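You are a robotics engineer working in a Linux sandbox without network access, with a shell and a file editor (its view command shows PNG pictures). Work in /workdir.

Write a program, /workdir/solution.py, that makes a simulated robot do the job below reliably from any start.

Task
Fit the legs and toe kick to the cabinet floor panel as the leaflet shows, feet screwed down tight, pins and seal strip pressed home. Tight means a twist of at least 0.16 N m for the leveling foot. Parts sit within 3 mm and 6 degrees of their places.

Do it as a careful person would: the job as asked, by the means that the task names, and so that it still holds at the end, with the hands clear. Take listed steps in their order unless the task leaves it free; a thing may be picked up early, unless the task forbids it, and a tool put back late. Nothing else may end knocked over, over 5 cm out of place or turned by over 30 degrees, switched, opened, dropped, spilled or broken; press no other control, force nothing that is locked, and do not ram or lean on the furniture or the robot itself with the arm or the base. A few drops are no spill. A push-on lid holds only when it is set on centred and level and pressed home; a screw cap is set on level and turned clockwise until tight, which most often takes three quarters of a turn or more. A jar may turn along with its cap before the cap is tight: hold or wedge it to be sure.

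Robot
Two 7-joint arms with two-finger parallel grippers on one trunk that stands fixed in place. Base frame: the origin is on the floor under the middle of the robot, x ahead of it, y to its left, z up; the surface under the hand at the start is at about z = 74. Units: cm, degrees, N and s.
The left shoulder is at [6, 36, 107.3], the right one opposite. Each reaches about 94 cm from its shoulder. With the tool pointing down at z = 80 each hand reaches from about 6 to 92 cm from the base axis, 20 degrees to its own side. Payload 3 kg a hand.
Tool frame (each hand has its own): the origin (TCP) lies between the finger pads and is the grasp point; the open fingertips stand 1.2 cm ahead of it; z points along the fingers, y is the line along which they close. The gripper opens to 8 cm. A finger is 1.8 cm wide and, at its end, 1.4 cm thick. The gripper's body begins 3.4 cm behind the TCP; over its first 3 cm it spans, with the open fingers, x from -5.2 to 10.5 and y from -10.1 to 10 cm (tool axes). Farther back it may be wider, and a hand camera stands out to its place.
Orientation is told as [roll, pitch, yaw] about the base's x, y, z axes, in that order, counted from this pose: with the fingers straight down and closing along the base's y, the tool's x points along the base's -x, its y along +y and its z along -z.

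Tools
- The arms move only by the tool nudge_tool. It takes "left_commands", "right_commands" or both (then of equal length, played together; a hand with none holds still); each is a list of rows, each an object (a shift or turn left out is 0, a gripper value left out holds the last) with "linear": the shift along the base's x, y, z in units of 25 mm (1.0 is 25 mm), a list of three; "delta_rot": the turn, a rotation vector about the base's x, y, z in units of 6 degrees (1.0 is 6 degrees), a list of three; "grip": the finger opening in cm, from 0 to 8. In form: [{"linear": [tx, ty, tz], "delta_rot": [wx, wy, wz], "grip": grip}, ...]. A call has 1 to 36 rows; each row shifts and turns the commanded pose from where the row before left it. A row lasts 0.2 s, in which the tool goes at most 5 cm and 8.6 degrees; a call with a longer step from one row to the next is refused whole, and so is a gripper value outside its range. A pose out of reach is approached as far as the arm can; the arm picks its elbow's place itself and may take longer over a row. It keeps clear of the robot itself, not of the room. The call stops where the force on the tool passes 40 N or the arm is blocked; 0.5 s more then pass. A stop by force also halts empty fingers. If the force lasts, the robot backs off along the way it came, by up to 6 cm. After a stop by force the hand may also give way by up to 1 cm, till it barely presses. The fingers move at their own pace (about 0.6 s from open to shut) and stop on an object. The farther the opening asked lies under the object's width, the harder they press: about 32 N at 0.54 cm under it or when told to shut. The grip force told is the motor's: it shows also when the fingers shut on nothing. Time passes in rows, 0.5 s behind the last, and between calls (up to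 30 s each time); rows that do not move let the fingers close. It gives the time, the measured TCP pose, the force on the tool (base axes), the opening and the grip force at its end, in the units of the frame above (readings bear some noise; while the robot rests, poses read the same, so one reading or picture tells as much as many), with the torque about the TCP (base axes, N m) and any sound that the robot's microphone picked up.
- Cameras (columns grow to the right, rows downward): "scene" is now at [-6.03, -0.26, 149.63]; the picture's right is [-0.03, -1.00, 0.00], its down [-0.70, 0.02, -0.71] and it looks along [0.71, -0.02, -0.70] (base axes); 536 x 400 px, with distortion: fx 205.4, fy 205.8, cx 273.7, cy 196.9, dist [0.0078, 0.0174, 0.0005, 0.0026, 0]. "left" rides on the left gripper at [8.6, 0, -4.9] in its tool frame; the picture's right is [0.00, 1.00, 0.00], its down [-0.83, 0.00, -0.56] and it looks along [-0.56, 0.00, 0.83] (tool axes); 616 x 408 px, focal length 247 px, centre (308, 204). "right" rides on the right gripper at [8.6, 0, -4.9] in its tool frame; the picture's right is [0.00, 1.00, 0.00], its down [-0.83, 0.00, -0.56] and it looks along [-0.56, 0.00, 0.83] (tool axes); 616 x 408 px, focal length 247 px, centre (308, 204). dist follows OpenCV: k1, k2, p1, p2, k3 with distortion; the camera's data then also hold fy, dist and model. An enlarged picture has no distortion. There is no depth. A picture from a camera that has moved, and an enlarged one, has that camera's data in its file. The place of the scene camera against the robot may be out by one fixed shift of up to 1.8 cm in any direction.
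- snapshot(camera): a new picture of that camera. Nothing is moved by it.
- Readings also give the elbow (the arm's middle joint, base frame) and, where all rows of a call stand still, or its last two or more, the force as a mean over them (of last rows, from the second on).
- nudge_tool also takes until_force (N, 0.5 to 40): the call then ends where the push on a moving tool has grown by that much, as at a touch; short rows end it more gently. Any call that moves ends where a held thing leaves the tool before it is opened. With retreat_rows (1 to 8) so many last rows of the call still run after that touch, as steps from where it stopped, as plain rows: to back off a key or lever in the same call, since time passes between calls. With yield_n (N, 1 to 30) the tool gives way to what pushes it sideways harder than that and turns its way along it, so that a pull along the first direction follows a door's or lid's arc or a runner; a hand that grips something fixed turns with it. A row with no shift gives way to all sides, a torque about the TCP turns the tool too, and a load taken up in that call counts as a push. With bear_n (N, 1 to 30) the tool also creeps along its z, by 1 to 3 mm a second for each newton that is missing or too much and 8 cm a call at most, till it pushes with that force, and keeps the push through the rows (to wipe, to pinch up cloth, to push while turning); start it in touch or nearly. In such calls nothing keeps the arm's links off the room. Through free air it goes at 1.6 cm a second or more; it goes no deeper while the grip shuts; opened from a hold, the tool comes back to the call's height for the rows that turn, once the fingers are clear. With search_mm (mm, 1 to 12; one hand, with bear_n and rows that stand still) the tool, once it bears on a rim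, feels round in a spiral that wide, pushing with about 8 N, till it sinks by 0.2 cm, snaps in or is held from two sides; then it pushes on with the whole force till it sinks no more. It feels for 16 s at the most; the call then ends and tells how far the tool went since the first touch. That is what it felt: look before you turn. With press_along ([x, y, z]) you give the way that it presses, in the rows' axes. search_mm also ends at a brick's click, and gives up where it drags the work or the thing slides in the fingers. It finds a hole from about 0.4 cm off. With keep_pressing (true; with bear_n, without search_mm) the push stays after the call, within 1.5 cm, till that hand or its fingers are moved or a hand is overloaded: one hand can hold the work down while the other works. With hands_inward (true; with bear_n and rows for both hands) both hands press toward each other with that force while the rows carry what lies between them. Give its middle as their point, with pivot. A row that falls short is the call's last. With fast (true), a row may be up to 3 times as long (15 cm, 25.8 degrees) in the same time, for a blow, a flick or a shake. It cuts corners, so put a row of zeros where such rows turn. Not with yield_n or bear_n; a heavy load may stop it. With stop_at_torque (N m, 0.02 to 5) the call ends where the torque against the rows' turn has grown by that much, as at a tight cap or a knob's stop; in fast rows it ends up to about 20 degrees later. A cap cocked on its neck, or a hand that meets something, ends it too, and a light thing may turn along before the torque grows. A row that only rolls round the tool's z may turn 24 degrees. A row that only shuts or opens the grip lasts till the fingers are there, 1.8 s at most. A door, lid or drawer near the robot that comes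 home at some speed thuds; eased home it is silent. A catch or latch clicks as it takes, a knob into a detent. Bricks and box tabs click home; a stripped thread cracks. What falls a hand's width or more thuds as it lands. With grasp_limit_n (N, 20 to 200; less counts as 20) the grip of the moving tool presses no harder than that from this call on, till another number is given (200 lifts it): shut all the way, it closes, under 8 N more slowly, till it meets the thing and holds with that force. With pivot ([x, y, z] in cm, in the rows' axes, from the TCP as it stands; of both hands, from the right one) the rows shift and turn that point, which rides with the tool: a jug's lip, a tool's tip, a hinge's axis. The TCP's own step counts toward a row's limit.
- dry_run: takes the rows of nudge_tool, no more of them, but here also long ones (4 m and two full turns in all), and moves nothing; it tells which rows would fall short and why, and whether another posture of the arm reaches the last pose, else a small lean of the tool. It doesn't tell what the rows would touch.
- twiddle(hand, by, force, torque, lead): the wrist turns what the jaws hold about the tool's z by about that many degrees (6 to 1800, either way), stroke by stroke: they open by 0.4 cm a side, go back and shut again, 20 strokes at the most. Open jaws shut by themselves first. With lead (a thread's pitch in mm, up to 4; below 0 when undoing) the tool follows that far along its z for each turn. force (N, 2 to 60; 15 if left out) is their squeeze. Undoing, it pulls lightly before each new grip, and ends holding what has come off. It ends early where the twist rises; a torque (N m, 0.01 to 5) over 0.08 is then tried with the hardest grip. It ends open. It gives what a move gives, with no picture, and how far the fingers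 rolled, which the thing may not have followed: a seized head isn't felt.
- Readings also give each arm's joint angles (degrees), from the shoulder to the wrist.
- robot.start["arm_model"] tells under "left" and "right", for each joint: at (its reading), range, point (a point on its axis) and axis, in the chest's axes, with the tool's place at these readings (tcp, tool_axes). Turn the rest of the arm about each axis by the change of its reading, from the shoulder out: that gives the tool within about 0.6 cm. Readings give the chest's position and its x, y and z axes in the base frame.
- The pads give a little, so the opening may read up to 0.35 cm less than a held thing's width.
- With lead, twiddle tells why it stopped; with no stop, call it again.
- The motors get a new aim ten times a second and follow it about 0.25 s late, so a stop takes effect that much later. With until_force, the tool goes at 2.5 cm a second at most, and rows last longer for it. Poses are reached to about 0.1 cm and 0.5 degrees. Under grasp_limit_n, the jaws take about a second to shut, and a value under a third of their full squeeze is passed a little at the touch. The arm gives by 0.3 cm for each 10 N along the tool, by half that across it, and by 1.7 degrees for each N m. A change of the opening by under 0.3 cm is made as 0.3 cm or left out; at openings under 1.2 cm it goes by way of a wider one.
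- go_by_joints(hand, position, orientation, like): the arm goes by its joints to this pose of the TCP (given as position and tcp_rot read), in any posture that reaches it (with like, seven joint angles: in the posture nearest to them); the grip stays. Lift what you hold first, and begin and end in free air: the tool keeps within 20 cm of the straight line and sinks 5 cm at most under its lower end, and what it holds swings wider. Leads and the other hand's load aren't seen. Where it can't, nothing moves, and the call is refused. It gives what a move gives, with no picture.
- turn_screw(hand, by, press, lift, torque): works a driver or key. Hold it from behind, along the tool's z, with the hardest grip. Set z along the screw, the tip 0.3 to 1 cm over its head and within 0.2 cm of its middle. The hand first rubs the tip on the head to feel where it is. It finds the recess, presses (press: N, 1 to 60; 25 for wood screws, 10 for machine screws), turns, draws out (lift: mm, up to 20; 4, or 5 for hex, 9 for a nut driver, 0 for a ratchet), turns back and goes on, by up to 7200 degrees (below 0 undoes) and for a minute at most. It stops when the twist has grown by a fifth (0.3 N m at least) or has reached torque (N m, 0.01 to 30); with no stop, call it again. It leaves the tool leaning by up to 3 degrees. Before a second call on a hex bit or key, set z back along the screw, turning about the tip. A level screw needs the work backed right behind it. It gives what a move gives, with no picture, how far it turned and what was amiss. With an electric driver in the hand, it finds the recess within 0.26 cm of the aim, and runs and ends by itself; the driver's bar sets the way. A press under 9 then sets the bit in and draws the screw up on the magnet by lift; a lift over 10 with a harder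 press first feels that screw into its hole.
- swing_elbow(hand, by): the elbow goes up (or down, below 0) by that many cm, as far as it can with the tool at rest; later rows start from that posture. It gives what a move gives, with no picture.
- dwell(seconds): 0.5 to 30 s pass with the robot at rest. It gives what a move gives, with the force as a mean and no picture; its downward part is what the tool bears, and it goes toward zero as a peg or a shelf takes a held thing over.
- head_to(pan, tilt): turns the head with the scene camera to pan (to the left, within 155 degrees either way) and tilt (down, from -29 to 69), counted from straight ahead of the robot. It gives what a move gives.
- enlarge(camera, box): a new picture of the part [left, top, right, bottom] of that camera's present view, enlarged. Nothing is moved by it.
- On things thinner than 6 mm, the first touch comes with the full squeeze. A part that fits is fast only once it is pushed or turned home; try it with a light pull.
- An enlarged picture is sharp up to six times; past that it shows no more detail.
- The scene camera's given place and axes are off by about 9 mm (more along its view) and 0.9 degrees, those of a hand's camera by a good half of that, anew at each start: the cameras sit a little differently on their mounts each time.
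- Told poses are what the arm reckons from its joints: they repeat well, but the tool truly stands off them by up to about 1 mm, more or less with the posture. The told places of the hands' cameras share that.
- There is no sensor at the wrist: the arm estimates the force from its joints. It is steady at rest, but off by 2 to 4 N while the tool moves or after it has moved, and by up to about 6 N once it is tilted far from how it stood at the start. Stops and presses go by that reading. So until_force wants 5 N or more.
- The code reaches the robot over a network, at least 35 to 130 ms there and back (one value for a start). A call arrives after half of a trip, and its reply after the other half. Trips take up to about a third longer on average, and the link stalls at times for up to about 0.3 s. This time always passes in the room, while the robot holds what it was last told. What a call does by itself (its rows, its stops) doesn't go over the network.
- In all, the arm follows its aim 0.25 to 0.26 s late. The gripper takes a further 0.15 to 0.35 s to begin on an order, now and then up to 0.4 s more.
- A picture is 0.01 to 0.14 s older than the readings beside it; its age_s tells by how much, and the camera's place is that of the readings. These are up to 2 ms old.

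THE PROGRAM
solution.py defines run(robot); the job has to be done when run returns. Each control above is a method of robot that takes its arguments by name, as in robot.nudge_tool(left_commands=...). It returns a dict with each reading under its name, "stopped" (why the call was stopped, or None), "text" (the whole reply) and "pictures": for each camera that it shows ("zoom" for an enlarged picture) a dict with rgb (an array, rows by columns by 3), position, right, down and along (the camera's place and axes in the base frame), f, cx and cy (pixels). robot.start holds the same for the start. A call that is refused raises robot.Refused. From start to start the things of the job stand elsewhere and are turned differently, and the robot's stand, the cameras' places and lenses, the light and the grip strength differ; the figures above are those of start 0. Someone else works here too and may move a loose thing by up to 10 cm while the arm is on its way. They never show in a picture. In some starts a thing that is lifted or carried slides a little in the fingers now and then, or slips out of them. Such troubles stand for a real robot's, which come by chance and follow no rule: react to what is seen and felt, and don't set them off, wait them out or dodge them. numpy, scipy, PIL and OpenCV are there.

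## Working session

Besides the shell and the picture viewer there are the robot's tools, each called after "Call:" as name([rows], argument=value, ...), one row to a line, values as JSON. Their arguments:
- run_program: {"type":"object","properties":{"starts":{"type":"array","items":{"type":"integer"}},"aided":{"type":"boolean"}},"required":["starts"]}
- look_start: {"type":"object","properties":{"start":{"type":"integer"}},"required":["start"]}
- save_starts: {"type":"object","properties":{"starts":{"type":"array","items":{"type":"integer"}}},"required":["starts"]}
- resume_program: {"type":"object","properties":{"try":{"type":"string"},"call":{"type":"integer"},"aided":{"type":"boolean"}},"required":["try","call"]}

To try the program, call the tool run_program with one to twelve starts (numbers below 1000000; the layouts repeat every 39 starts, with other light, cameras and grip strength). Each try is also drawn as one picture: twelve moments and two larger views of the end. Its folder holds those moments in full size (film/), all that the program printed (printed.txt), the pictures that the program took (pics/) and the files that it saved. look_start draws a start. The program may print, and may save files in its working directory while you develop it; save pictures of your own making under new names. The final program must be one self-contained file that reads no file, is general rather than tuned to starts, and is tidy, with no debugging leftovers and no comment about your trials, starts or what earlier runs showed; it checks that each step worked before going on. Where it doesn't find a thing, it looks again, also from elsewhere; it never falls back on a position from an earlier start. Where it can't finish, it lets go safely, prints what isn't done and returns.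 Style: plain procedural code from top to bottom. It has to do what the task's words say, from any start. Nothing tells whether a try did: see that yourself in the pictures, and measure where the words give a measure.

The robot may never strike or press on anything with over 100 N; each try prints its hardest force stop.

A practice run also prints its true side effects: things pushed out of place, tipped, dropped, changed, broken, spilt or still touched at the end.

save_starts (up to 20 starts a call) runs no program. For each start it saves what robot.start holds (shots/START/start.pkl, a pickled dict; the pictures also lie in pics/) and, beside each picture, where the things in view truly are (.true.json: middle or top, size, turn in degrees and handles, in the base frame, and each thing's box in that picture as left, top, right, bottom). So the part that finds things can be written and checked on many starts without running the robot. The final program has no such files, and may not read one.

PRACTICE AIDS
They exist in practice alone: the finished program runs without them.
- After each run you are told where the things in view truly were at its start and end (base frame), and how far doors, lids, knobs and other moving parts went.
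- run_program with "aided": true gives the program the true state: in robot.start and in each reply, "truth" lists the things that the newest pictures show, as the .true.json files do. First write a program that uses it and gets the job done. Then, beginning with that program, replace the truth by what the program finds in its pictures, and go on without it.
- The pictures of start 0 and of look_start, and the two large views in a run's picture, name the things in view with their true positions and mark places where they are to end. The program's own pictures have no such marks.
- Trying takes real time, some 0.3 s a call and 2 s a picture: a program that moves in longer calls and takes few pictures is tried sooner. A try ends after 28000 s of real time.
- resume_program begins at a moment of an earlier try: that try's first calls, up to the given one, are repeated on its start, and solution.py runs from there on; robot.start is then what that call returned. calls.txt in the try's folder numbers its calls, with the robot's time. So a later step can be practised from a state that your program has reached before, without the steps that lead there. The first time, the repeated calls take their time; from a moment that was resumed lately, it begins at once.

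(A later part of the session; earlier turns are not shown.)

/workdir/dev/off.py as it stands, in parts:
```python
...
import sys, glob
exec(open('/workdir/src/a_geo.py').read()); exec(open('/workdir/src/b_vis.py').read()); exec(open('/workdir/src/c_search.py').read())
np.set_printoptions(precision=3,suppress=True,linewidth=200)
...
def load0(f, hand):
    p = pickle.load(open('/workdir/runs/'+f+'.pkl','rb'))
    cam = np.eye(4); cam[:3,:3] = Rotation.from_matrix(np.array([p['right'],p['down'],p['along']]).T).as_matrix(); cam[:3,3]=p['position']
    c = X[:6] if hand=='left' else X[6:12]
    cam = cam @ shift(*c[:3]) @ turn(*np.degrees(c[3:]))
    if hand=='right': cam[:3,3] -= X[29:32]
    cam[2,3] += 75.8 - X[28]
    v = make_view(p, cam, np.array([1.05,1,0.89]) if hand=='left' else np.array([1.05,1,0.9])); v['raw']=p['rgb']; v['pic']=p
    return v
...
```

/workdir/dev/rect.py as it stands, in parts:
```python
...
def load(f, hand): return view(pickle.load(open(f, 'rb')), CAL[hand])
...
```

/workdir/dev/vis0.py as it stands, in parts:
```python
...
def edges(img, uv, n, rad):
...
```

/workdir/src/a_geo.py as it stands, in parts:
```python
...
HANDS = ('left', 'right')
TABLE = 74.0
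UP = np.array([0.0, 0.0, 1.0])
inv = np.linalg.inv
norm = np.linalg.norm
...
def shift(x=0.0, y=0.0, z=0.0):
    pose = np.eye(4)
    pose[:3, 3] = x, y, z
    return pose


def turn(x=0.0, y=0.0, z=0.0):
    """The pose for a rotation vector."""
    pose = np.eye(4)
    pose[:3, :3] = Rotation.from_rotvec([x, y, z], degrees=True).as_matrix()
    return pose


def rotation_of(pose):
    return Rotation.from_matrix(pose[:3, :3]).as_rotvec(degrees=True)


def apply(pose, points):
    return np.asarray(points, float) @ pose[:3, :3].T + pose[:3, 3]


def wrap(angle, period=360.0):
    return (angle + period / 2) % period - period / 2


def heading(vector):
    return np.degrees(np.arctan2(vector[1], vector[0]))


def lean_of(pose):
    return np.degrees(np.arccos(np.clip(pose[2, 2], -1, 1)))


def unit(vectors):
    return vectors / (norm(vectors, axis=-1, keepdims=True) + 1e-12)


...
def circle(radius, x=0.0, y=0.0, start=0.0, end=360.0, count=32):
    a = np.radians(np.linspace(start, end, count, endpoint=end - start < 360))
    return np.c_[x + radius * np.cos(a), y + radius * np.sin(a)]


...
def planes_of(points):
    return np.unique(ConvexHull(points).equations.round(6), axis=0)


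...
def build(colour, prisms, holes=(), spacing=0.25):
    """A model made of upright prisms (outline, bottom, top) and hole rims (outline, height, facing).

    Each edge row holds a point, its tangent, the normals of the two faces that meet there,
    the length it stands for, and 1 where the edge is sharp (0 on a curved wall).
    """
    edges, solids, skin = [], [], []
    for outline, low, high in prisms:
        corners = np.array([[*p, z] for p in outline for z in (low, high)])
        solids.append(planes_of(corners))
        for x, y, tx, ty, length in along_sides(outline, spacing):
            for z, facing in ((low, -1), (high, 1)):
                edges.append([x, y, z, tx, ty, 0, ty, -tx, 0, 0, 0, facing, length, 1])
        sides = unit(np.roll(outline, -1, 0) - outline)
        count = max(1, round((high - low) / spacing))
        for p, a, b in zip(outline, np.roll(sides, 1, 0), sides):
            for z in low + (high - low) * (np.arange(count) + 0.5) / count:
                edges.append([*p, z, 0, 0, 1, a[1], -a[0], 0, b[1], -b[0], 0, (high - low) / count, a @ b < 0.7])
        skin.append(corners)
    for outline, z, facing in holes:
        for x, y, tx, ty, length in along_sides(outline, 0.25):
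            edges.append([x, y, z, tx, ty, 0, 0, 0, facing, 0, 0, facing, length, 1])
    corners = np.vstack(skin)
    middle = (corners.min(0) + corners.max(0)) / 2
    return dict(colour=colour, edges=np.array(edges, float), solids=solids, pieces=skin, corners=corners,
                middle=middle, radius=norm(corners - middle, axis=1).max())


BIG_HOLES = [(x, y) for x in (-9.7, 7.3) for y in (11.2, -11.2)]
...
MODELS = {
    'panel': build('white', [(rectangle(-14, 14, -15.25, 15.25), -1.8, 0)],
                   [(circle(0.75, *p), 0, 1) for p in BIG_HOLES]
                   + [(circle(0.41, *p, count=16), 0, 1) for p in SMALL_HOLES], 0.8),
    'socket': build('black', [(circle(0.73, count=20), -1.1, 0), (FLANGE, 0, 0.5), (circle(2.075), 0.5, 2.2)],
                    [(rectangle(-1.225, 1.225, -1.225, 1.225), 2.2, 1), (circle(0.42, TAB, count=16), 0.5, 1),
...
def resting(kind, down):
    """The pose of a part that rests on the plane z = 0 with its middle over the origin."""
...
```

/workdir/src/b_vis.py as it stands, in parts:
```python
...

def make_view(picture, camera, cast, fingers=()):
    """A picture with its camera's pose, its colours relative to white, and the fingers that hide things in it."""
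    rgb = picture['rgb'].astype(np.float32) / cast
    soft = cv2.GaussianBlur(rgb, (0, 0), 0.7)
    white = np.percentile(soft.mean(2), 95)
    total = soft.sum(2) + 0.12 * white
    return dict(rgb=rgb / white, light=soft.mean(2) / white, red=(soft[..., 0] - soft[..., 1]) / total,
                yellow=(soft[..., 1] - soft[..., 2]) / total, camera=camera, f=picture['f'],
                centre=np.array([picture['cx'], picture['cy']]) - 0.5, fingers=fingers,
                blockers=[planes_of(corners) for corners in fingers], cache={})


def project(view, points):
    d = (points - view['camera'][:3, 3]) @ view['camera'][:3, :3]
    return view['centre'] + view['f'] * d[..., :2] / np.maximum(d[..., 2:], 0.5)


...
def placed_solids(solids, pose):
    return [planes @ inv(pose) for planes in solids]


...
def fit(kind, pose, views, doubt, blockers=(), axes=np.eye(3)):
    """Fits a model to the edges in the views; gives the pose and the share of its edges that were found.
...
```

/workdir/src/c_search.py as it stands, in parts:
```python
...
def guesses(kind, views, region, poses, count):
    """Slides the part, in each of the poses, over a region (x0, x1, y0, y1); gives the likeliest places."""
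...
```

```bash
cd /workdir/dev && sed -i "s#rgb = picture\['rgb'\].astype(np.float32) / cast#rgb = (picture['rgb'] / cast).astype(np.float32)#" ../src/b_vis.py && python3 t4.py
```

```text
socket 40 3.6s 2.5s
    [57.098 37.968 76.697] yaw -88.69 lean 0.30 0.75
    [57.269 26.558 76.729] yaw -89.02 lean 0.28 0.75
    [65.092 38.107 76.655] yaw -88.80 lean 0.25 0.74
    [65.288 26.636 76.62 ] yaw -88.89 lean 0.38 0.73
pin 4 0.8s 0.1s
    [72.265 28.216 76.584] yaw -1.14 lean 0.24 0.68
    [72.349 22.723 76.595] yaw -0.52 lean 0.12 0.63
    [72.1   39.221 76.582] yaw -0.13 lean 0.09 0.63
    [72.181 33.717 76.561] yaw -0.54 lean 0.10 0.56
leg 40 0.5s 2.6s
    [81.658 17.964 73.967] yaw 34.44 lean 0.37 0.58
    [83.956 28.956 73.966] yaw 30.92 lean 0.22 0.55
    [80.177 35.883 73.976] yaw -3.82 lean 0.30 0.52
    [85.956 39.743 73.948] yaw 16.07 lean 0.00 0.51
    [56.54  27.284 74.11 ] yaw 5.07 lean 0.82 0.32
    [56.438 36.942 74.147] yaw 11.74 lean 0.41 0.30
    [56.648 25.662 73.96 ] yaw 56.45 lean 0.20 0.30
    [48.421 12.564 73.893] yaw 31.88 lean 0.05 0.30
    [78.442 14.931 73.784] yaw 0.13 lean 0.19 0.23
clip 20 1.3s 1.3s
    [ 85.58  -40.236  73.987] yaw 12.65 lean 0.23 0.71
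    [ 75.456 -32.856  74.006] yaw 1.99 lean 0.29 0.69
    [ 91.76  -38.501  73.893] yaw -161.23 lean 0.07 0.31
    [ 81.522 -32.123  73.884] yaw -168.46 lean 0.36 0.24
foot 10 0.9s 0.3s
    [ 67.258 -36.285  76.664] yaw -0.39 lean 0.51 0.62
    [ 58.825 -36.217  76.588] yaw -1.50 lean 0.79 0.61
    [ 67.276 -44.477  76.603] yaw 1.34 lean 0.80 0.59
    [ 58.791 -44.434  76.61 ] yaw 0.66 lean 0.68 0.58
    [ 55.036 -10.374  76.631] yaw 0.08 lean 0.05 0.31
    [ 53.229 -10.377  76.524] yaw -0.18 lean 0.08 0.25
    [ 97.777 -49.568  76.557] yaw 0.24 lean 0.11 0.23
    [ 89.845 -10.27   76.684] yaw -0.82 lean 0.14 0.22
    [ 49.757 -11.168  76.52 ] yaw 0.18 lean 0.10 0.19
board 12 2.0s 1.1s
    [ 72.642 -21.594  74.507] yaw 89.99 lean 0.18 0.55
    [ 71.625 -23.262  74.47 ] yaw 90.15 lean 0.92 0.40
    [ 73.531 -23.27   74.48 ] yaw 90.14 lean 0.88 0.40
    [ 68.16  -23.268  74.489] yaw 89.82 lean 0.84 0.37
    [ 65.144 -23.269  74.483] yaw 90.03 lean 0.92 0.35
seal 12 1.1s 0.8s
    [ 72.349 -26.878  73.982] yaw 89.65 lean 0.10 0.66
    [ 75.046 -26.88   73.956] yaw 89.60 lean 0.16 0.57
    [ 69.939 -26.854  73.967] yaw 89.63 lean 0.09 0.57
    [ 77.448 -26.896  73.957] yaw 89.61 lean 0.18 0.53
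    [ 67.282 -26.835  73.962] yaw 89.65 lean 0.08 0.52
    [ 80.237 -26.916  73.959] yaw 89.59 lean 0.12 0.49
panel 12 1.0s 0.4s
    [68.256 -1.336 76.751] yaw -0.60 lean 0.14 0.71
    [62.134 -1.282 76.745] yaw -0.59 lean 0.15 0.52
    [76.36  -1.54  76.827] yaw -0.71 lean 0.94 0.41
    [69.297  1.175 75.601] yaw -0.06 lean 0.67 0.33
    [68.555 -4.857 76.287] yaw 0.30 lean 1.17 0.31
    [69.806 -5.666 74.972] yaw -0.80 lean 0.43 0.31
```

```bash
cd /workdir/dev && python3 - <<'E'
from off import *
MOUNT=np.eye(4); MOUNT[:3,:3]=np.array([[0,1,0],[-0.8266,0,-0.5628],[-0.5628,0,0.8266]]).T; MOUNT[:3,3]=[8.6,0,-4.9]
D=np.diag([-1.,1,-1,1])
def both(p,r,h):
    cam=np.eye(4); cam[:3,:3]=Rotation.from_matrix(np.array([p['right'],p['down'],p['along']]).T).as_matrix(); cam[:3,3]=p['position']
    A=cam@inv(MOUNT); B=np.eye(4); B[:3,:3]=Rotation.from_euler('xyz',r[h+'_tcp_rot'],degrees=True).as_matrix(); B=B@D; B[:3,3]=r[h+'_position']
    return np.r_[A[:3,3]-B[:3,3], rotation_of(A@inv(B))]
for h in HANDS:
    for f in sorted(glob.glob('/workdir/runs/006_start0/cal_%s_*.pkl'%h))[::3]:
        p=pickle.load(open(f,'rb')); print(h,both(p,p['reading'],h),p['reading'][h+'_tcp_rot'],p['reading'][h+'_joint angles'][5:])
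for k in range(5):
    s=pickle.load(open('/workdir/shots/%d/start.pkl'%k,'rb'))
    print(k,[both(s['pictures'][h],s,h) for h in HANDS], s['left_position'], s['right_position'])
E
```

```text
left [-0.066  0.007  0.01   0.005  0.004  0.013] [0.0, -0.4, -0.1] [61.3, 32.5]
left [-0.049  0.033 -0.013 -0.014  0.019 -0.036] [0.0, 0.2, 0.0] [61.9, 32.0]
left [-0.053  0.007 -0.033  0.065 -0.064  0.018] [0.1, -0.2, -120.0] [52.7, -78.8]
left [-0.038  0.037 -0.032 -0.03  -0.086 -0.038] [0.1, -0.1, 59.9] [50.2, 87.1]
left [-0.081  0.007  0.031  0.042 -0.061 -0.058] [-19.9, 0.0, 0.2] [42.9, 14.4]
right [ 0.107  0.01  -0.118  0.012 -0.078 -0.071] [0.0, 0.0, 0.0] [61.5, 30.8]
right [ 0.101  0.024 -0.09  -0.009 -0.032 -0.06 ] [0.1, -0.1, 0.1] [61.2, 30.7]
right [ 0.131  0.008 -0.116  0.007 -0.098 -0.025] [0.1, 0.0, 120.1] [51.9, -81.4]
right [ 0.122  0.017 -0.099  0.033 -0.068 -0.041] [0.0, 0.2, -60.0] [50.3, 84.8]
right [ 0.13   0.004 -0.101  0.06  -0.003 -0.049] [19.7, 0.0, -0.3] [43.4, 12.8]
0 [array([-0.059,  0.052,  0.005,  0.054, -0.002,  0.004]), array([ 0.117,  0.019, -0.108, -0.015, -0.083, -0.063])] [42.32, 32.2, 107.99] [67.35, -12.22, 108.39]
1 [array([-0.047,  0.024, -0.004,  0.012, -0.041,  0.023]), array([ 0.084,  0.041, -0.084, -0.007,  0.057,  0.055])] [58.94, 37.29, 98.05] [64.16, -21.39, 101.39]
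2 [array([ 0.066, -0.01 ,  0.003,  0.029,  0.049, -0.02 ]), array([-0.128,  0.011, -0.095,  0.061, -0.002,  0.005])] [53.18, 31.76, 99.92] [50.94, -16.74, 102.32]
3 [array([-0.034,  0.044,  0.004,  0.109,  0.041,  0.034]), array([ 0.096,  0.007, -0.086,  0.122,  0.041,  0.044])] [40.26, 32.37, 107.83] [40.72, -5.1, 105.63]
4 [array([-0.021,  0.066,  0.018,  0.102,  0.016, -0.016]), array([ 0.084, -0.092, -0.13 ,  0.08 ,  0.065, -0.057])] [44.83, 29.07, 108.78] [53.75, -12.3, 104.91]
```

```bash
cd /workdir/src && python3 - <<'E'
s=open('b_vis.py').read()
s=s.replace("white = np.percentile(soft.mean(2), 95)","white = np.clip(np.percentile(soft.mean(2), 95), 0.9, 1.5)")
s=s.replace("def make_view(picture, camera, cast, fingers=()):","def make_view(picture, camera, cast, fingers):")
open('b_vis.py','w').write(s)
s=open('../dev/off.py').read()
s=s.replace("np.array([1.05,1,0.89]) if hand=='left' else np.array([1.05,1,0.9]))","np.array([1.05,1,0.89])*185 if hand=='left' else np.array([1.05,1,0.9])*165, [])")
open('../dev/off.py','w').write(s)
E
cat > d_arm.py <<'E'


# ---------------------------------------------------------------- the hands and the room round them

STATE = dict(robot=None, reading=None, things=[], held={}, bias={}, offset={}, mount={}, cast={})
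DOWN = np.diag([-1.0, 1.0, -1.0, 1.0])
MOUNT = np.array([[0, -0.8266, -0.5628, 8.6], [1, 0, 0, 0], [0, -0.5628, 0.8266, -4.9], [0, 0, 0, 1]])
SIDE = dict(left=1, right=-1)


def slab(outline, half_width):
    return np.array([[x, y, z] for x, z in outline for y in (-half_width, half_width)], float)


# The hand's body, camera, rear box and wrist in the tool frame, each a little larger than it is.
HAND_BODY = [slab([(-3.0, -3.2), (3.0, -3.2), (3.2, -10), (-3.2, -10)], 10.6),
             slab([(8.55, -4.0), (10.8, -6.5), (9.0, -8.2), (2.8, -9), (2.8, -5)], 2.5),
             slab([(-5.4, -4.3), (-2.8, -4.3), (-2.8, -9), (-5.4, -9)], 2.5),
             np.array([[*p, z] for p in circle(6.7, count=8) for z in (-9.5, -28)])]
HAND_PLANES = [planes_of(corners) for corners in HAND_BODY]


def finger_pieces(opening):
    sections = [[(1.2, 0, 1.45), (-1.0, 0, 1.65)], [(-1.0, 0.4, 1.75), (-3.4, 0.3, 2.8)]]
    return [np.array([[x, side * (opening / 2 + y), z] for x in (-0.92, 0.92) for z, *ys in rows for y in ys])
            for side in (-1, 1) for rows in sections]


def hand_shape(opening, load=None):
    """Corners and solids of a hand, with the thing that it holds."""
    pieces = finger_pieces(opening)
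    if load:
        pieces += [apply(load['grip'], corners) for corners in MODELS[load['kind']]['pieces']]
    return np.vstack(HAND_BODY + pieces), HAND_PLANES + [planes_of(corners) for corners in pieces]


def things(kind=None, **features):
    return [t for t in STATE['things']
            if kind in (None, t['kind']) and all(t[name] == value for name, value in features.items())]


def middle_of(thing):
    return apply(thing['pose'], MODELS[thing['kind']]['middle'])


def others(*left_out):
    """All things that stand on the bench, but for those named."""
    return [t for t in things() if not any(t is u for u in [*left_out, *STATE['held'].values()])]


def room_of(standing):
    """What a hand can run into: points on these things' edges, and their solids."""
    points = [apply(t['pose'], MODELS[t['kind']]['skin']) for t in standing]
    solids = [(middle_of(t), MODELS[t['kind']]['radius'], placed_solids(MODELS[t['kind']]['solids'], t['pose']))
              for t in standing]
    return np.vstack([np.zeros((0, 3)), *points]), solids


def clearance(pose, shape, room):
    """The gap, up to 2 cm, between a hand at this pose and the room."""
    corners = apply(pose, shape[0])
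    low, high = corners.min(0) - 2, corners.max(0) + 2
    gap = min(2.0, corners[:, 2].min() - TABLE)
    points = apply(inv(pose), room[0][((room[0] > low) & (room[0] < high)).all(1)])
    for planes in shape[1] if len(points) else []:
        gap = min(gap, (planes[:, :3] @ points.T + planes[:, 3:]).max(0).min())
    for middle, radius, solids in room[1]:
        near = corners[norm(corners - middle, axis=1) < radius + 2]
        for planes in solids if len(near) else []:
            gap = min(gap, (planes[:, :3] @ near.T + planes[:, 3:]).max(0).min())
    return gap


def wrist_state(hand, pose):
    """For a tool pose: how much reach is to spare, and the angle of the last joint."""
    x, y, z = apply(inv(pose), [6.0, 36.0 * SIDE[hand], 107.3]) + [0, 0, 20.7]
    return 71.9 - np.hypot(np.hypot(x, y) - 8.8, z), wrap(SIDE[hand] * heading([x, y]) + 45) - 45


def reachable(hand, pose, spare=0.4):
    reach, roll = wrist_state(hand, pose)
    return reach > spare and -195 < roll < 108


# ---------------------------------------------------------------- moving

def call(name, **arguments):
    reply = getattr(STATE['robot'], name)(**arguments)
    if 'left_position' in reply:
        STATE['reading'] = reply
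    dev_call(name, arguments, reply)  #DEV
    return reply


def read(hand, what):
    return np.array(STATE['reading'][f'{hand}_{what}'], float)


def tool(hand):
    pose = shift(*(read(hand, 'position') + STATE['bias'][hand] + STATE['offset'][hand]))
    pose[:3, :3] = Rotation.from_euler('xyz', read(hand, 'tcp_rot'), degrees=True).as_matrix()
    return pose @ DOWN


def posture(position, yaw, tilt=(0, 0, 0)):
    """The pose of a tool that points down, is turned by yaw and then leaned by a rotation vector."""
    return shift(*position) @ turn(*tilt) @ turn(z=yaw) @ DOWN


def numbers_of(hand, pose, roll=None):
    """Position, yaw and lean of a tool pose, with the yaw unwound as the last joint's range demands."""
    tilt = unit(np.cross(-UP, pose[:3, 2])) * (180 - lean_of(pose))
    yaw = heading((turn(*-tilt) @ pose @ DOWN)[:3, 0])
    roll = wrist_state(hand, pose)[1] if roll is None else roll
    about = heading(pose[:2, 3] - [6.0, 36.0 * SIDE[hand]]) + SIDE[hand] * roll
    return np.r_[pose[:3, 3], about + wrap(yaw - about), tilt]


def here(hand):
    return numbers_of(hand, tool(hand), read(hand, 'joint angles')[6])


def between(start, end, pace):
    """Poses from one set of numbers to another, a row apart, starting and ending gently."""
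    change = end - start
    length = max(norm(change[:3]) / pace, (abs(change[3]) + norm(change[4:])) / 8, 0.1)
    ease = [1 / 3, 2 / 3] if length > 2 and pace > 1 else []
    shares = np.cumsum([*ease, *np.ones(int(np.ceil(length - len(ease)))), *ease[::-1]])
    return [posture(n[:3], n[3], n[4:]) for n in start + np.outer(shares / shares[-1], change)]


def rows_for(start, poses):
    return [dict(linear=list((b[:3, 3] - a[:3, 3]) / 2.5), delta_rot=list(rotation_of(b @ inv(a)) / 6))
            for a, b in zip([start, *poses], poses)]


def play(hand, rows, **options):
    """Plays rows for one hand and tells why they were stopped, if they were. A lost load raises."""
    for first in range(0, len(rows), 36):
        stopped = call('nudge_tool', **{f'{hand}_commands': rows[first:first + 36]}, **options)['stopped']
        load = STATE['held'].get(hand)
        if load and ('left the tool' in (stopped or '') or read(hand, 'opening') < load['width'] - 0.6):
            load.update(pose=tool(hand) @ load['grip'], state='lost')
            del STATE['held'][hand]
            raise RuntimeError(f"the {load['kind']} slipped out of the fingers")
        if stopped:
            return stopped
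    return None


def glide(hand, target, pace=3.5, grip=None, **options):
    """Goes straight to a pose; pace is in cm a row."""
    start = here(hand)
    end = numbers_of(hand, target)
    if abs(wrap(end[3] - start[3])) < 15:
        end[3] = start[3] + wrap(end[3] - start[3])
    rows = rows_for(tool(hand), between(start, end, pace))
    if grip is not None:
        rows[0]['grip'] = grip
    return play(hand, rows, **options)


def error_of(hand, target):
    now = tool(hand)
    return max(norm(target[:3, 3] - now[:3, 3]), 0.1 * norm(rotation_of(target @ inv(now))))


def settle(hand, target, within=0.035):
    """Corrects what is left between the tool and a pose near it."""
    for _ in range(3):
        if error_of(hand, target) < within:
            break
        glide(hand, target, 1.0)
    return error_of(hand, target) < max(3 * within, 0.2)


def set_grip(hand, opening):
    play(hand, [dict(grip=float(opening))])
    return float(read(hand, 'opening'))


def travel(hand, target, grip=None):
    """Goes up, across and down to a pose, as low as the things on the bench allow."""
    shape = hand_shape(max(read(hand, 'opening'), grip or 0), STATE['held'].get(hand))
    room = room_of(others())
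    start, end = here(hand), numbers_of(hand, target)
    level = max(start[2], end[2])
    while True:
        over = [np.r_[n[:2], level, n[3:]] for n in (start, end)]
        if level > 104 or all(clearance(pose, shape, room) > 0.9 for pose in between(*over, 1.2)):
            break
        level += 0.7
    legs = [between(a, b, 3.5) for a, b in zip([start, *over], [*over, end]) if norm(a - b) > 0.01]
    rows = rows_for(tool(hand), sum(legs, []))
    if grip is not None and rows:
        rows[len(legs[0]) if level > start[2] + 0.01 and len(legs) > 1 else 0]['grip'] = grip
    stopped = play(hand, rows)
    if not settle(hand, target, 0.4):
        raise RuntimeError(f'the {hand} hand did not get where it was sent ({stopped})')


def rest_pose(hand):
    return posture([48, 38 * SIDE[hand], 103], 0)


def withdraw(hand):
    if error_of(hand, rest_pose(hand)) > 3:
        travel(hand, rest_pose(hand))


# ---------------------------------------------------------------- looking

def camera_of(picture):
    camera = shift(*picture['position'])
    camera[:3, :3] = Rotation.from_matrix(np.array([picture[k] for k in ('right', 'down', 'along')]).T).as_matrix()
    return camera


def look(hand, points=None):
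    """A view from a hand's camera; with points, the part of it round them, enlarged."""
    if points is None:
        picture = call('snapshot', camera=hand)['pictures'][hand]
    else:
        lens = dict(camera=tool(hand) @ MOUNT @ STATE['mount'][hand], f=247.0, centre=np.array([308, 204]))
        pixels = project(lens, points)
        low, high = pixels.min(0) - 14, pixels.max(0) + 14
        half = np.array([308, 204]) * np.clip(((high - low) / [616, 408]).max(), 0.33, 0.99)
        centre = np.clip((low + high) / 2, half, [616, 408] - half)
        picture = call('enlarge', camera=hand, box=[int(v) for v in (*centre - half, *centre + half)])
        picture = picture['pictures']['zoom']
    told = camera_of(picture)
    if hand not in STATE['cast']:
        colours = cv2.blur(picture['rgb'], (5, 5)).reshape(-1, 3).astype(float)
        STATE['cast'][hand] = np.median(colours[colours[:, 2] >= np.percentile(colours[:, 2], 88)], 0)
    pose = shift(*STATE['offset'][hand]) @ told @ inv(MOUNT)
    fingers = [apply(pose, corners) for corners in finger_pieces(read(hand, 'opening'))]
    view = make_view(picture, pose @ MOUNT @ STATE['mount'][hand], STATE['cast'][hand], fingers)
    view.update(tool=pose, told=told)
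    dev_view(hand, picture, view)  #DEV
    return view


def viewpoint(hand, point, yaw, pitch, distance):
    """A tool pose from which the camera looks at a point, drawn back as far as the arm's reach demands."""
    pose = posture([0, 0, 0], yaw) @ turn(y=pitch)
    pose = shift(*(point - apply(pose @ MOUNT, [0, 0, distance]))) @ pose
    while wrist_state(hand, pose)[0] < 1.5 and pose[0, 3] > 40:
        pose = shift(*unit(np.r_[[6.0, 36.0 * SIDE[hand]] - pose[:2, 3], 0])) @ pose
    return pose
E
cat > e_find.py <<'E'


def add(kind, pose, state='loose'):
    STATE['things'].append(dict(kind=kind, pose=pose, state=state))
    return STATE['things'][-1]


def standing_poses(kind, level, yaws):
    return [shift(z=level) @ turn(z=yaw) @ resting(kind, (0, 0, -1)) for yaw in yaws]


def search_panel(view):
    poses = standing_poses('panel', TABLE, np.arange(-30, 31, 2.0))
    fits = [fit('panel', pose, [view], [0.5, 0.5, 0.6, 0.6, 0.6, 1])
            for pose in guesses('panel', [view], (52, 90, -18, 18), poses, 8)]
    return max(fits, key=lambda f: f[1], default=(None, 0.0))


def calibrate(hand):
    """Finds how the camera truly sits on the hand, from views of the panel at several turns of the wrist."""
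    marks = np.array([[x, y, 0] for x, y in BIG_HOLES])
    for spot in ([60, 6], [68, 14], [54, -4]):
        travel(hand, posture([spot[0], spot[1] * SIDE[hand], 99], 0), 8)
        STATE['cast'].pop(hand, None)
        view = look(hand)
        panel, score = search_panel(view)
        log('panel first', score)  #DEV
        if score < 0.5:
            continue
        seen = [(view['told'], apply(inv(view['camera']) @ panel, marks))]
        values = np.r_[np.zeros(6), panel[:3, 3] - STATE['offset'][hand], heading(panel[:3, 0])]

        def misfit(v):
            mount, holes = shift(*v[:3]) @ turn(*v[3:6]), apply(shift(*v[6:9]) @ turn(z=v[9]), marks)
            return np.r_[np.ravel([apply(told @ mount, points) - holes for told, points in seen]), 0.05 * v[:6]]

        for yaw, pitch in ((45, 0), (0, 20), (-70, 0), (-95, -30), (-160, -28), (-160, 0)):
            aim = panel[:3, 3] + [-3, 2 * SIDE[hand], 0]
            travel(hand, viewpoint(hand, aim, yaw * SIDE[hand], pitch, 28))
            view = look(hand)
            pose, score = fit('panel', panel, [view], [0.5, 0.5, 0.4, 0.5, 0.5, 0.7])
            log('panel view', yaw, pitch, round(score, 2), read(hand, 'joint angles'))  #DEV
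            if score > 0.45:
                seen.append((view['told'], apply(inv(view['camera']) @ pose, marks)))
                values = least_squares(misfit, values, loss='soft_l1', f_scale=0.05).x
                STATE['mount'][hand] = shift(*values[:3]) @ turn(*values[3:6])
                panel = shift(*(values[6:9] + STATE['offset'][hand])) @ turn(z=values[9])
        errors = abs(misfit(values)[:-6]).reshape(len(seen), -1).mean(1)
        log('calibration', hand, values, errors)  #DEV
        if (errors < 0.08).sum() >= 6:
            known = things('panel') or [add('panel', shift(z=TABLE + 1.8 - panel[2, 3]) @ panel, 'fixed')]
            offset = known[0]['pose'][:3, 3] - values[6:9]
            STATE['offset'][hand] = offset if norm(offset[:2]) < 0.8 else offset * UP
            return
    raise RuntimeError('the panel was not found')
E
cat > dev_hooks.py <<'E'


DEV = dict(log=open('log.txt', 'w'), views=0, calls=0, truth={}, save=True)  #DEV
np.set_printoptions(precision=3, suppress=True, linewidth=220)  #DEV
def log(*a):  #DEV
    t = STATE['reading']['time'] if STATE['reading'] else 0  #DEV
    print('[%d %.0f]' % (DEV['calls'], t), *[round(x, 3) if isinstance(x, float) else x for x in a], file=DEV['log'], flush=True)  #DEV
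def desc(T): return '%s yaw %.1f lean %.1f' % (T[:3, 3].round(2), heading(T[:3, 0]), lean_of(T))  #DEV
def dev_call(name, arguments, reply):  #DEV
    DEV['calls'] += 1  #DEV
    if 'truth' in reply: DEV['truth'] = reply['truth']  #DEV
    if name in ('nudge_tool', 'twiddle', 'dwell'):  #DEV
        hand = arguments.get('hand') or ('left' if 'left_commands' in arguments else 'right')  #DEV
        extra = {k: v for k, v in reply.items() if not k.startswith(('left_', 'right_', 'chest', 'head')) and k not in ('text', 'time', 'pictures', 'truth') and v}  #DEV
        opts = {k: v for k, v in arguments.items() if not k.endswith('commands')}  #DEV
        log('    .', hand[0], len(arguments.get(hand + '_commands', [])), opts or '', tool(hand)[:3, 3].round(2), read(hand, 'tcp_rot'), 'F', read(hand, 'contact_force'), 'g', read(hand, 'opening'), read(hand, 'finger_force'), extra or '')  #DEV
def dev_view(hand, picture, view):  #DEV
    DEV['views'] += 1; view['id'] = DEV['views']  #DEV
    log('    view', view['id'], hand, picture['f'])  #DEV
    if DEV['save']: pickle.dump(dict(picture=dict(picture, rgb=cv2.imencode('.png', picture['rgb'])[1]), camera=view['camera'], cast=STATE['cast'][hand], fingers=view['fingers'], tool=view['tool'], told=view['told'], truth=DEV['truth'], things=[dict(kind=t['kind'], pose=t['pose'], state=t['state']) for t in things()]), open('v%03d.pkl' % view['id'], 'wb'))  #DEV
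def checkpoint(name):  #DEV
    log('CHECKPOINT', name, 'call', DEV['calls'])  #DEV
    pickle.dump(({k: v for k, v in STATE.items() if k not in ('robot', 'reading')}, DEV['calls']), open('cp_%s.pkl' % name, 'wb'))  #DEV
E
python3 - <<'E'
s=open('/workdir/src/a_geo.py').read()
s=s.replace("edges, solids, skin = [], [], []","edges, pieces = [], []")
s=s.replace("        corners = np.array([[*p, z] for p in outline for z in (low, high)])\n        solids.append(planes_of(corners))\n","        pieces.append(np.array([[*p, z] for p in outline for z in (low, high)]))\n")
s=s.replace("        skin.append(corners)\n","")
s=s.replace("    corners = np.vstack(skin)\n","    edges, corners = np.array(edges, float), np.vstack(pieces)\n    skin = edges[np.unique((edges[:, :3] / 0.45).round(), axis=0, return_index=True)[1], :3]\n")
s=s.replace("""edges=np.array(edges, float), solids=solids, pieces=skin, corners=corners,
                middle=middle,""","""edges=edges, pieces=pieces, solids=[planes_of(p) for p in pieces], skin=skin,
                corners=corners, middle=middle,""")
open('/workdir/src/a_geo.py','w').write(s)
E
cat > x_test1.py <<'E'


def run(robot):
    STATE.update(robot=robot, reading=robot.start)
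    for hand in HANDS:
        STATE['bias'][hand] = (camera_of(robot.start['pictures'][hand]) @ inv(MOUNT))[:3, 3] - read(hand, 'position')
        STATE['offset'][hand], STATE['mount'][hand] = np.zeros(3), np.eye(4)
    withdraw('right')
    for hand in HANDS:
        calibrate(hand)
        s = SIDE[hand]
        panel = things('panel')[0]['pose']
        log('offset', STATE['offset'][hand], 'panel', desc(panel), [(t['centre'], t['yaw']) for t in DEV['truth'] if 'panel' in t['name']])
        p = np.r_[panel[0, 3] - 6, panel[1, 3] + 2 * s, 0]
        travel(hand, posture(p + [0, 0, 86], 0), 0)
        look(hand)
        travel(hand, posture(p + [0, 0, 77.6], -90 * s))
        settle(hand, posture(p + [0, 0, 77.6], -90 * s))
        log('touch')
        glide(hand, posture(p + [0, 0, 76.4], -90 * s), 0.1, until_force=6)
        call('dwell', seconds=0.5)
        log('touched', hand, tool(hand)[2, 3] - 77, read(hand, 'contact_force'))
        glide(hand, posture(p + [0, 0, 79], -90 * s))
        if hand == 'left':
            for d in (0.03, 0.03, -0.03, 0.06, -0.1):
                a = tool(hand); glide(hand, shift(d, d, 0) @ a); log('step', d, tool(hand)[:3, 3] - a[:3, 3])
            r = call('dry_run', left_commands=[dict(linear=[2, 0, 2]), dict(linear=[10, 0, 0]), dict(delta_rot=[0, 0, 60])])
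            log({k: v for k, v in r.items() if k != 'truth'})
        for point, yaw, pitch, d in (([66, 31 * s, 76], 0, 0, 30), ([82, 33 * s, 76], 0, 0, 30), ([74, 30 * s, 76], -100 * s, -10, 32), ([86, 5 * s, 76], 0, 15, 36)):
            travel(hand, viewpoint(hand, np.array(point, float), yaw, pitch, d), 8)
            look(hand)
        withdraw(hand)
    checkpoint('cal')
E
cat > /workdir/dev/build.py <<'E'
import sys, re
# usage: build.py main_file [final]
order = ['a_geo', 'b_vis', 'c_search', 'd_arm', 'e_find', 'f_plan', 'g_steps']
import os
text = ''.join(open('/workdir/src/%s.py' % n).read() for n in order if os.path.exists('/workdir/src/%s.py' % n))
final = 'final' in sys.argv
if not final: text += open('/workdir/src/dev_hooks.py').read()
for n in sys.argv[1:]:
    if n != 'final': text += open('/workdir/src/%s.py' % n).read()
if final: text = ''.join(l for l in text.splitlines(True) if not l.rstrip().endswith('#DEV'))
open('/workdir/solution.py', 'w').write(text)
compile(text, 'solution.py', 'exec'); print(len(text.splitlines()), 'lines')
E
cd /workdir && python3 dev/build.py x_test1 && python3 - <<'E'
import pickle
a=pickle.load(open('/workdir/runs/005_start0/l0.pkl','rb'));b=pickle.load(open('/workdir/runs/005_start0/leg.pkl','rb'))
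print({k:v for k,v in a.items() if k!='rgb'});print({k:v for k,v in b.items() if k!='rgb'})
import os; os.chdir('/tmp'); exec(open('/workdir/solution.py').read())
for p in (0,20,-30):
    T=posture([0,0,0],0)@turn(y=p); print(p,(T@MOUNT)[:3,2:].T.round(2))
E
```

```text
769 lines
{'position': array([51.33, 31.13, 94.89]), 'right': array([ 1.1e-03,  1.0e+00, -4.0e-04]), 'down': array([ 8.275e-01, -7.000e-04,  5.615e-01]), 'along': array([ 0.5615, -0.0009, -0.8275]), 'f': 247.0, 'cx': 308.0, 'cy': 204.0, 'age_s': 0.038}
{'position': array([51.34, 31.12, 94.9 ]), 'right': array([ 1.2e-03,  1.0e+00, -4.0e-04]), 'down': array([ 8.275e-01, -8.000e-04,  5.615e-01]), 'along': array([ 0.5615, -0.001 , -0.8275]), 'f': 987.9, 'cx': 156.0, 'cy': -256.0, 'age_s': 0.037}
0 [[ 0.56  0.   -0.83]
 [-8.6   0.    4.9 ]]
20 [[ 0.25  0.   -0.97]
 [-6.41  0.    7.55]]
-30 [[ 0.9   0.   -0.43]
 [-9.9   0.   -0.06]]
```

```bash
cd /workdir && sed -i 's/((45, 0), (0, 20), (-70, 0), (-95, -30), (-160, -28), (-160, 0))/((45, 0), (0, -18), (-70, 0), (-95, 30), (-160, 28), (-160, 0))/' src/e_find.py && sed -i 's/-100 \* s, -10, 32), (\[86, 5 \* s, 76\], 0, 15, 36)/-100 * s, 10, 32), ([86, 5 * s, 76], 0, -15, 36)/' src/x_test1.py && python3 dev/build.py x_test1
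```

```text
769 lines
```

Call:
run_program(starts=[1,2,3,4,5,6], aided=true)

```text
start 1: the program ran to its end; ended at 127 s after 68 calls; force stops 0; side effects: none; picture: runs/010_start1/film.png
truly, at the start (base frame, cm): cabinet floor panel middle [76.4, 0.2, 74.9], turned -90.0 degrees; leg socket middle [59.5, 34.4, 77.1], turned -90.0 degrees; cabinet leg middle [92.2, 40.6, 77.6], turned -110.0 degrees; leg socket middle [59.4, 22.9, 77.1], turned -90.0 degrees; cabinet leg middle [81.8, 35.8, 77.6], turned -69.0 degrees; leg socket middle [67.5, 34.4, 77.1], turned -90.0 degrees; cabinet leg middle [89.9, 29.8, 77.6], turned -77.0 degrees; leg socket middle [67.4, 22.9, 77.1], turned -90.0 degrees; cabinet leg middle [82.1, 21.4, 77.6], turned -53.0 degrees; toe kick clip middle [87.5, -34.9, 75.7], turned -71.0 degrees; toe kick clip middle [84.9, -44.0, 75.7], turned -83.0 degrees; toe kick board middle [70.3, -22.4, 78.7], turned 3.0 degrees; locking pin middle [74.5, 36.5, 76.3], turned -90.0 degrees; leveling foot middle [57.9, -35.3, 76.3], turned -86.0 degrees; locking pin middle [74.5, 31.0, 76.3], turned -90.0 degrees; leveling foot middle [58.5, -43.5, 76.3], turned -86.0 degrees
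truly, at the end (base frame, cm): cabinet floor panel middle [76.4, 0.2, 74.9], turned -90.0 degrees; leg socket middle [59.5, 34.4, 77.1], turned -90.0 degrees; cabinet leg middle [92.2, 40.6, 77.6], turned -110.0 degrees; leg socket middle [59.4, 22.9, 77.1], turned -90.0 degrees; cabinet leg middle [81.8, 35.8, 77.6], turned -69.0 degrees; leg socket middle [67.5, 34.4, 77.1], turned -90.0 degrees; cabinet leg middle [89.9, 29.8, 77.6], turned -77.0 degrees; leg socket middle [67.4, 22.9, 77.1], turned -90.0 degrees; cabinet leg middle [82.1, 21.4, 77.6], turned -53.0 degrees; toe kick clip middle [87.5, -34.9, 75.7], turned -71.0 degrees; toe kick clip middle [84.9, -44.0, 75.7], turned -83.0 degrees; toe kick board middle [70.3, -22.4, 78.7], turned 3.0 degrees; locking pin middle [74.5, 36.5, 76.3], turned -90.0 degrees; leveling foot middle [57.9, -35.3, 76.3], turned -86.0 degrees; locking pin middle [74.5, 31.0, 76.3], turned -90.0 degrees; leveling foot middle [58.5, -43.5, 76.3], turned -86.0 degrees

start 2: the program ran to its end; ended at 125 s after 71 calls; force stops 0; side effects: none; picture: runs/010_start2/film.png
truly, at the start (base frame, cm): cabinet floor panel middle [70.1, 1.2, 74.9], turned -85.0 degrees; leg socket middle [61.2, 38.0, 77.1], turned -93.0 degrees; cabinet leg middle [88.1, 43.0, 77.6], turned -91.0 degrees; leg socket middle [60.6, 26.5, 77.1], turned -93.0 degrees; cabinet leg middle [91.1, 34.2, 77.6], turned -69.0 degrees; leg socket middle [69.2, 37.6, 77.1], turned -93.0 degrees; cabinet leg middle [93.8, 25.0, 77.6], turned -90.0 degrees; leg socket middle [68.6, 26.1, 77.1], turned -93.0 degrees; cabinet leg middle [84.4, 21.6, 77.6], turned -69.0 degrees; toe kick clip middle [76.8, -34.3, 75.7], turned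 -58.0 degrees; toe kick clip middle [86.3, -37.3, 75.7], turned -118.0 degrees; toe kick board middle [71.9, -20.7, 78.7], turned -4.0 degrees; locking pin middle [76.3, 39.4, 76.3], turned -93.0 degrees; leveling foot middle [59.1, -33.7, 76.3], turned -99.0 degrees; locking pin middle [76.0, 33.9, 76.3], turned -93.0 degrees; leveling foot middle [57.7, -41.8, 76.3], turned -99.0 degrees
truly, at the end (base frame, cm): cabinet floor panel middle [70.1, 1.2, 74.9], turned -85.0 degrees; leg socket middle [61.2, 38.0, 77.1], turned -93.0 degrees; cabinet leg middle [88.1, 43.0, 77.6], turned -91.0 degrees; leg socket middle [60.6, 26.5, 77.1], turned -93.0 degrees; cabinet leg middle [91.1, 34.2, 77.6], turned -69.0 degrees; leg socket middle [69.2, 37.6, 77.1], turned -93.0 degrees; cabinet leg middle [93.8, 25.0, 77.6], turned -90.0 degrees; leg socket middle [68.6, 26.1, 77.1], turned -93.0 degrees; cabinet leg middle [84.4, 21.6, 77.6], turned -69.0 degrees; toe kick clip middle [76.8, -34.3, 75.7], turned -58.0 degrees; toe kick clip middle [86.3, -37.3, 75.7], turned -118.0 degrees; toe kick board middle [71.9, -20.7, 78.7], turned -4.0 degrees; locking pin middle [76.3, 39.4, 76.3], turned -93.0 degrees; leveling foot middle [59.1, -33.7, 76.3], turned -99.0 degrees; locking pin middle [76.0, 33.9, 76.3], turned -93.0 degrees; leveling foot middle [57.7, -41.8, 76.3], turned -99.0 degrees

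start 3: the program ran to its end; ended at 132 s after 71 calls; force stops 0; side effects: none; picture: runs/010_start3/film.png
truly, at the start (base frame, cm): cabinet floor panel middle [71.2, -0.7, 74.9], turned -90.0 degrees; leg socket middle [57.9, 34.7, 77.1], turned -78.0 degrees; cabinet leg middle [89.1, 33.0, 77.6], turned -81.0 degrees; leg socket middle [60.4, 23.5, 77.1], turned -78.0 degrees; cabinet leg middle [82.5, 35.1, 77.6], turned -77.0 degrees; leg socket middle [65.7, 36.4, 77.1], turned -78.0 degrees; cabinet leg middle [82.4, 27.0, 77.6], turned -94.0 degrees; leg socket middle [68.2, 25.2, 77.1], turned -78.0 degrees; cabinet leg middle [83.9, 21.6, 77.6], turned -96.0 degrees; toe kick clip middle [86.8, -36.3, 75.7], turned -109.0 degrees; toe kick clip middle [78.7, -38.7, 75.7], turned -112.0 degrees; toe kick board middle [70.6, -22.7, 78.7], turned 1.0 degrees; locking pin middle [72.1, 40.0, 76.3], turned -78.0 degrees; leveling foot middle [59.3, -35.0, 76.3], turned -90.0 degrees; locking pin middle [73.3, 34.7, 76.3], turned -78.0 degrees; leveling foot middle [59.3, -43.2, 76.3], turned -90.0 degrees
truly, at the end (base frame, cm): cabinet floor panel middle [71.2, -0.7, 74.9], turned -90.0 degrees; leg socket middle [57.9, 34.7, 77.1], turned -78.0 degrees; cabinet leg middle [89.1, 33.0, 77.6], turned -81.0 degrees; leg socket middle [60.4, 23.5, 77.1], turned -78.0 degrees; cabinet leg middle [82.5, 35.1, 77.6], turned -77.0 degrees; leg socket middle [65.7, 36.4, 77.1], turned -78.0 degrees; cabinet leg middle [82.4, 27.0, 77.6], turned -94.0 degrees; leg socket middle [68.2, 25.2, 77.1], turned -78.0 degrees; cabinet leg middle [83.9, 21.6, 77.6], turned -96.0 degrees; toe kick clip middle [86.8, -36.3, 75.7],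 turned -109.0 degrees; toe kick clip middle [78.7, -38.7, 75.7], turned -112.0 degrees; toe kick board middle [70.6, -22.7, 78.7], turned 1.0 degrees; leveling foot middle [59.3, -35.0, 76.3], turned -90.0 degrees; locking pin middle [73.3, 34.7, 76.3], turned -78.0 degrees; leveling foot middle [59.3, -43.2, 76.3], turned -90.0 degrees; locking pin middle [74.5, 29.3, 76.3], turned -78.0 degrees

start 4: the program ran to its end; ended at 183 s after 96 calls; force stops 0; side effects: none; picture: runs/010_start4/film.png
truly, at the start (base frame, cm): cabinet floor panel middle [72.8, 0.5, 74.9], turned -89.0 degrees; leg socket middle [59.7, 37.5, 77.1], turned -96.0 degrees; cabinet leg middle [89.2, 29.4, 77.6], turned -98.0 degrees; leg socket middle [58.5, 26.0, 77.1], turned -96.0 degrees; cabinet leg middle [82.1, 33.1, 77.6], turned -65.0 degrees; leg socket middle [67.7, 36.6, 77.1], turned -96.0 degrees; cabinet leg middle [93.5, 23.4, 77.6], turned -50.0 degrees; leg socket middle [66.4, 25.1, 77.1], turned -96.0 degrees; cabinet leg middle [82.7, 26.1, 77.6], turned -88.0 degrees; toe kick clip middle [79.5, -34.3, 75.7], turned -115.0 degrees; toe kick clip middle [77.7, -43.2, 75.7], turned -87.0 degrees; toe kick board middle [68.8, -22.7, 78.7], turned 1.0 degrees; locking pin middle [74.9, 37.9, 76.3], turned -96.0 degrees; leveling foot middle [58.5, -35.7, 76.3], turned -85.0 degrees; locking pin middle [74.3, 32.5, 76.3], turned -96.0 degrees; leveling foot middle [59.2, -43.9, 76.3], turned -85.0 degrees
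truly, at the end (base frame, cm): cabinet floor panel middle [72.8, 0.5, 74.9], turned -89.0 degrees; leg socket middle [59.7, 37.5, 77.1], turned -96.0 degrees; cabinet leg middle [89.2, 29.4, 77.6], turned -98.0 degrees; leg socket middle [58.5, 26.0, 77.1], turned -96.0 degrees; cabinet leg middle [82.1, 33.1, 77.6], turned -65.0 degrees; leg socket middle [67.7, 36.6, 77.1], turned -96.0 degrees; cabinet leg middle [93.5, 23.4, 77.6], turned -50.0 degrees; leg socket middle [66.4, 25.1, 77.1], turned -96.0 degrees; cabinet leg middle [82.7, 26.1, 77.6], turned -88.0 degrees; toe kick clip middle [79.5, -34.3, 75.7], turned -115.0 degrees; toe kick clip middle [77.7, -43.2, 75.7], turned -87.0 degrees; toe kick board middle [68.8, -22.7, 78.7], turned 1.0 degrees; locking pin middle [74.9, 37.9, 76.3], turned -96.0 degrees; leveling foot middle [58.5, -35.7, 76.3], turned -85.0 degrees; locking pin middle [74.3, 32.5, 76.3], turned -96.0 degrees; leveling foot middle [59.2, -43.9, 76.3], turned -85.0 degrees

start 5: the program ran to its end; ended at 130 s after 71 calls; force stops 0; side effects: none; picture: runs/010_start5/film.png
truly, at the start (base frame, cm): cabinet floor panel middle [71.5, -0.8, 74.9], turned -91.0 degrees; leg socket middle [58.5, 39.8, 77.1], turned -89.0 degrees; cabinet leg middle [92.2, 40.9, 77.6], turned -85.0 degrees; leg socket middle [58.7, 28.3, 77.1], turned -89.0 degrees; cabinet leg middle [88.3, 34.7, 77.6], turned -56.0 degrees; leg socket middle [66.5, 39.9, 77.1], turned -89.0 degrees; cabinet leg middle [93.5, 24.3, 77.6], turned -54.0 degrees; leg socket middle [66.7, 28.4, 77.1], turned -89.0 degrees; cabinet leg middle [82.9, 25.0, 77.6], turned -85.0 degrees; toe kick clip middle [77.2, -35.5, 75.7], turned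 -70.0 degrees; toe kick clip middle [85.9, -44.6, 75.7], turned -91.0 degrees; toe kick board middle [73.9, -22.0, 78.7], turned -5.0 degrees; locking pin middle [73.4, 42.2, 76.3], turned -89.0 degrees; leveling foot middle [59.0, -35.1, 76.3], turned -85.0 degrees; locking pin middle [73.5, 36.7, 76.3], turned -89.0 degrees; leveling foot middle [59.8, -43.2, 76.3], turned -85.0 degrees
truly, at the end (base frame, cm): cabinet floor panel middle [71.5, -0.8, 74.9], turned -91.0 degrees; leg socket middle [58.5, 39.8, 77.1], turned -89.0 degrees; cabinet leg middle [92.2, 40.9, 77.6], turned -85.0 degrees; leg socket middle [58.7, 28.3, 77.1], turned -89.0 degrees; cabinet leg middle [88.3, 34.7, 77.6], turned -56.0 degrees; leg socket middle [66.5, 39.9, 77.1], turned -89.0 degrees; cabinet leg middle [93.5, 24.3, 77.6], turned -54.0 degrees; leg socket middle [66.7, 28.4, 77.1], turned -89.0 degrees; cabinet leg middle [82.9, 25.0, 77.6], turned -85.0 degrees; toe kick clip middle [77.2, -35.5, 75.7], turned -70.0 degrees; toe kick clip middle [85.9, -44.6, 75.7], turned -91.0 degrees; toe kick board middle [73.9, -22.0, 78.7], turned -5.0 degrees; leveling foot middle [59.0, -35.1, 76.3], turned -85.0 degrees; locking pin middle [73.5, 36.7, 76.3], turned -89.0 degrees; leveling foot middle [59.8, -43.2, 76.3], turned -85.0 degrees; locking pin middle [73.6, 31.2, 76.3], turned -89.0 degrees

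start 6: the program ran to its end; ended at 127 s after 71 calls; force stops 0; side effects: none; picture: runs/010_start6/film.png
truly, at the start (base frame, cm): cabinet floor panel middle [72.7, 1.3, 74.9], turned -86.0 degrees; leg socket middle [61.1, 36.3, 77.1], turned -85.0 degrees; cabinet leg middle [93.1, 32.9, 77.6], turned -60.0 degrees; leg socket middle [62.1, 24.8, 77.1], turned -85.0 degrees; cabinet leg middle [91.8, 25.6, 77.6], turned -110.0 degrees; leg socket middle [69.1, 36.9, 77.1], turned -85.0 degrees; cabinet leg middle [83.3, 31.7, 77.6], turned -92.0 degrees; leg socket middle [70.1, 25.5, 77.1], turned -85.0 degrees; cabinet leg middle [84.1, 22.2, 77.6], turned -77.0 degrees; toe kick clip middle [90.0, -34.6, 75.7], turned -84.0 degrees; toe kick clip middle [77.2, -41.3, 75.7], turned -81.0 degrees; toe kick board middle [74.4, -22.1, 78.7], turned -3.0 degrees; locking pin middle [75.9, 39.7, 76.3], turned -85.0 degrees; leveling foot middle [58.0, -35.1, 76.3], turned -96.0 degrees; locking pin middle [76.4, 34.2, 76.3], turned -85.0 degrees; leveling foot middle [57.1, -43.3, 76.3], turned -96.0 degrees
truly, at the end (base frame, cm): cabinet floor panel middle [72.7, 1.3, 74.9], turned -86.0 degrees; leg socket middle [61.1, 36.3, 77.1], turned -85.0 degrees; cabinet leg middle [93.1, 32.9, 77.6], turned -60.0 degrees; leg socket middle [62.1, 24.8, 77.1], turned -85.0 degrees; cabinet leg middle [91.8, 25.6, 77.6], turned -110.0 degrees; leg socket middle [69.1, 36.9, 77.1], turned -85.0 degrees; cabinet leg middle [83.3, 31.7, 77.6], turned -92.0 degrees; leg socket middle [70.1, 25.5, 77.1], turned -85.0 degrees; cabinet leg middle [84.1, 22.2, 77.6], turned -77.0 degrees; toe kick clip middle [90.0, -34.6, 75.7], turned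 -84.0 degrees; toe kick clip middle [77.2, -41.3, 75.7], turned -81.0 degrees; toe kick board middle [74.4, -22.1, 78.7], turned -3.0 degrees; leveling foot middle [58.0, -35.1, 76.3], turned -96.0 degrees; locking pin middle [76.4, 34.2, 76.3], turned -85.0 degrees; leveling foot middle [57.1, -43.3, 76.3], turned -96.0 degrees; locking pin middle [76.8, 28.7, 76.3], turned -85.0 degrees
```

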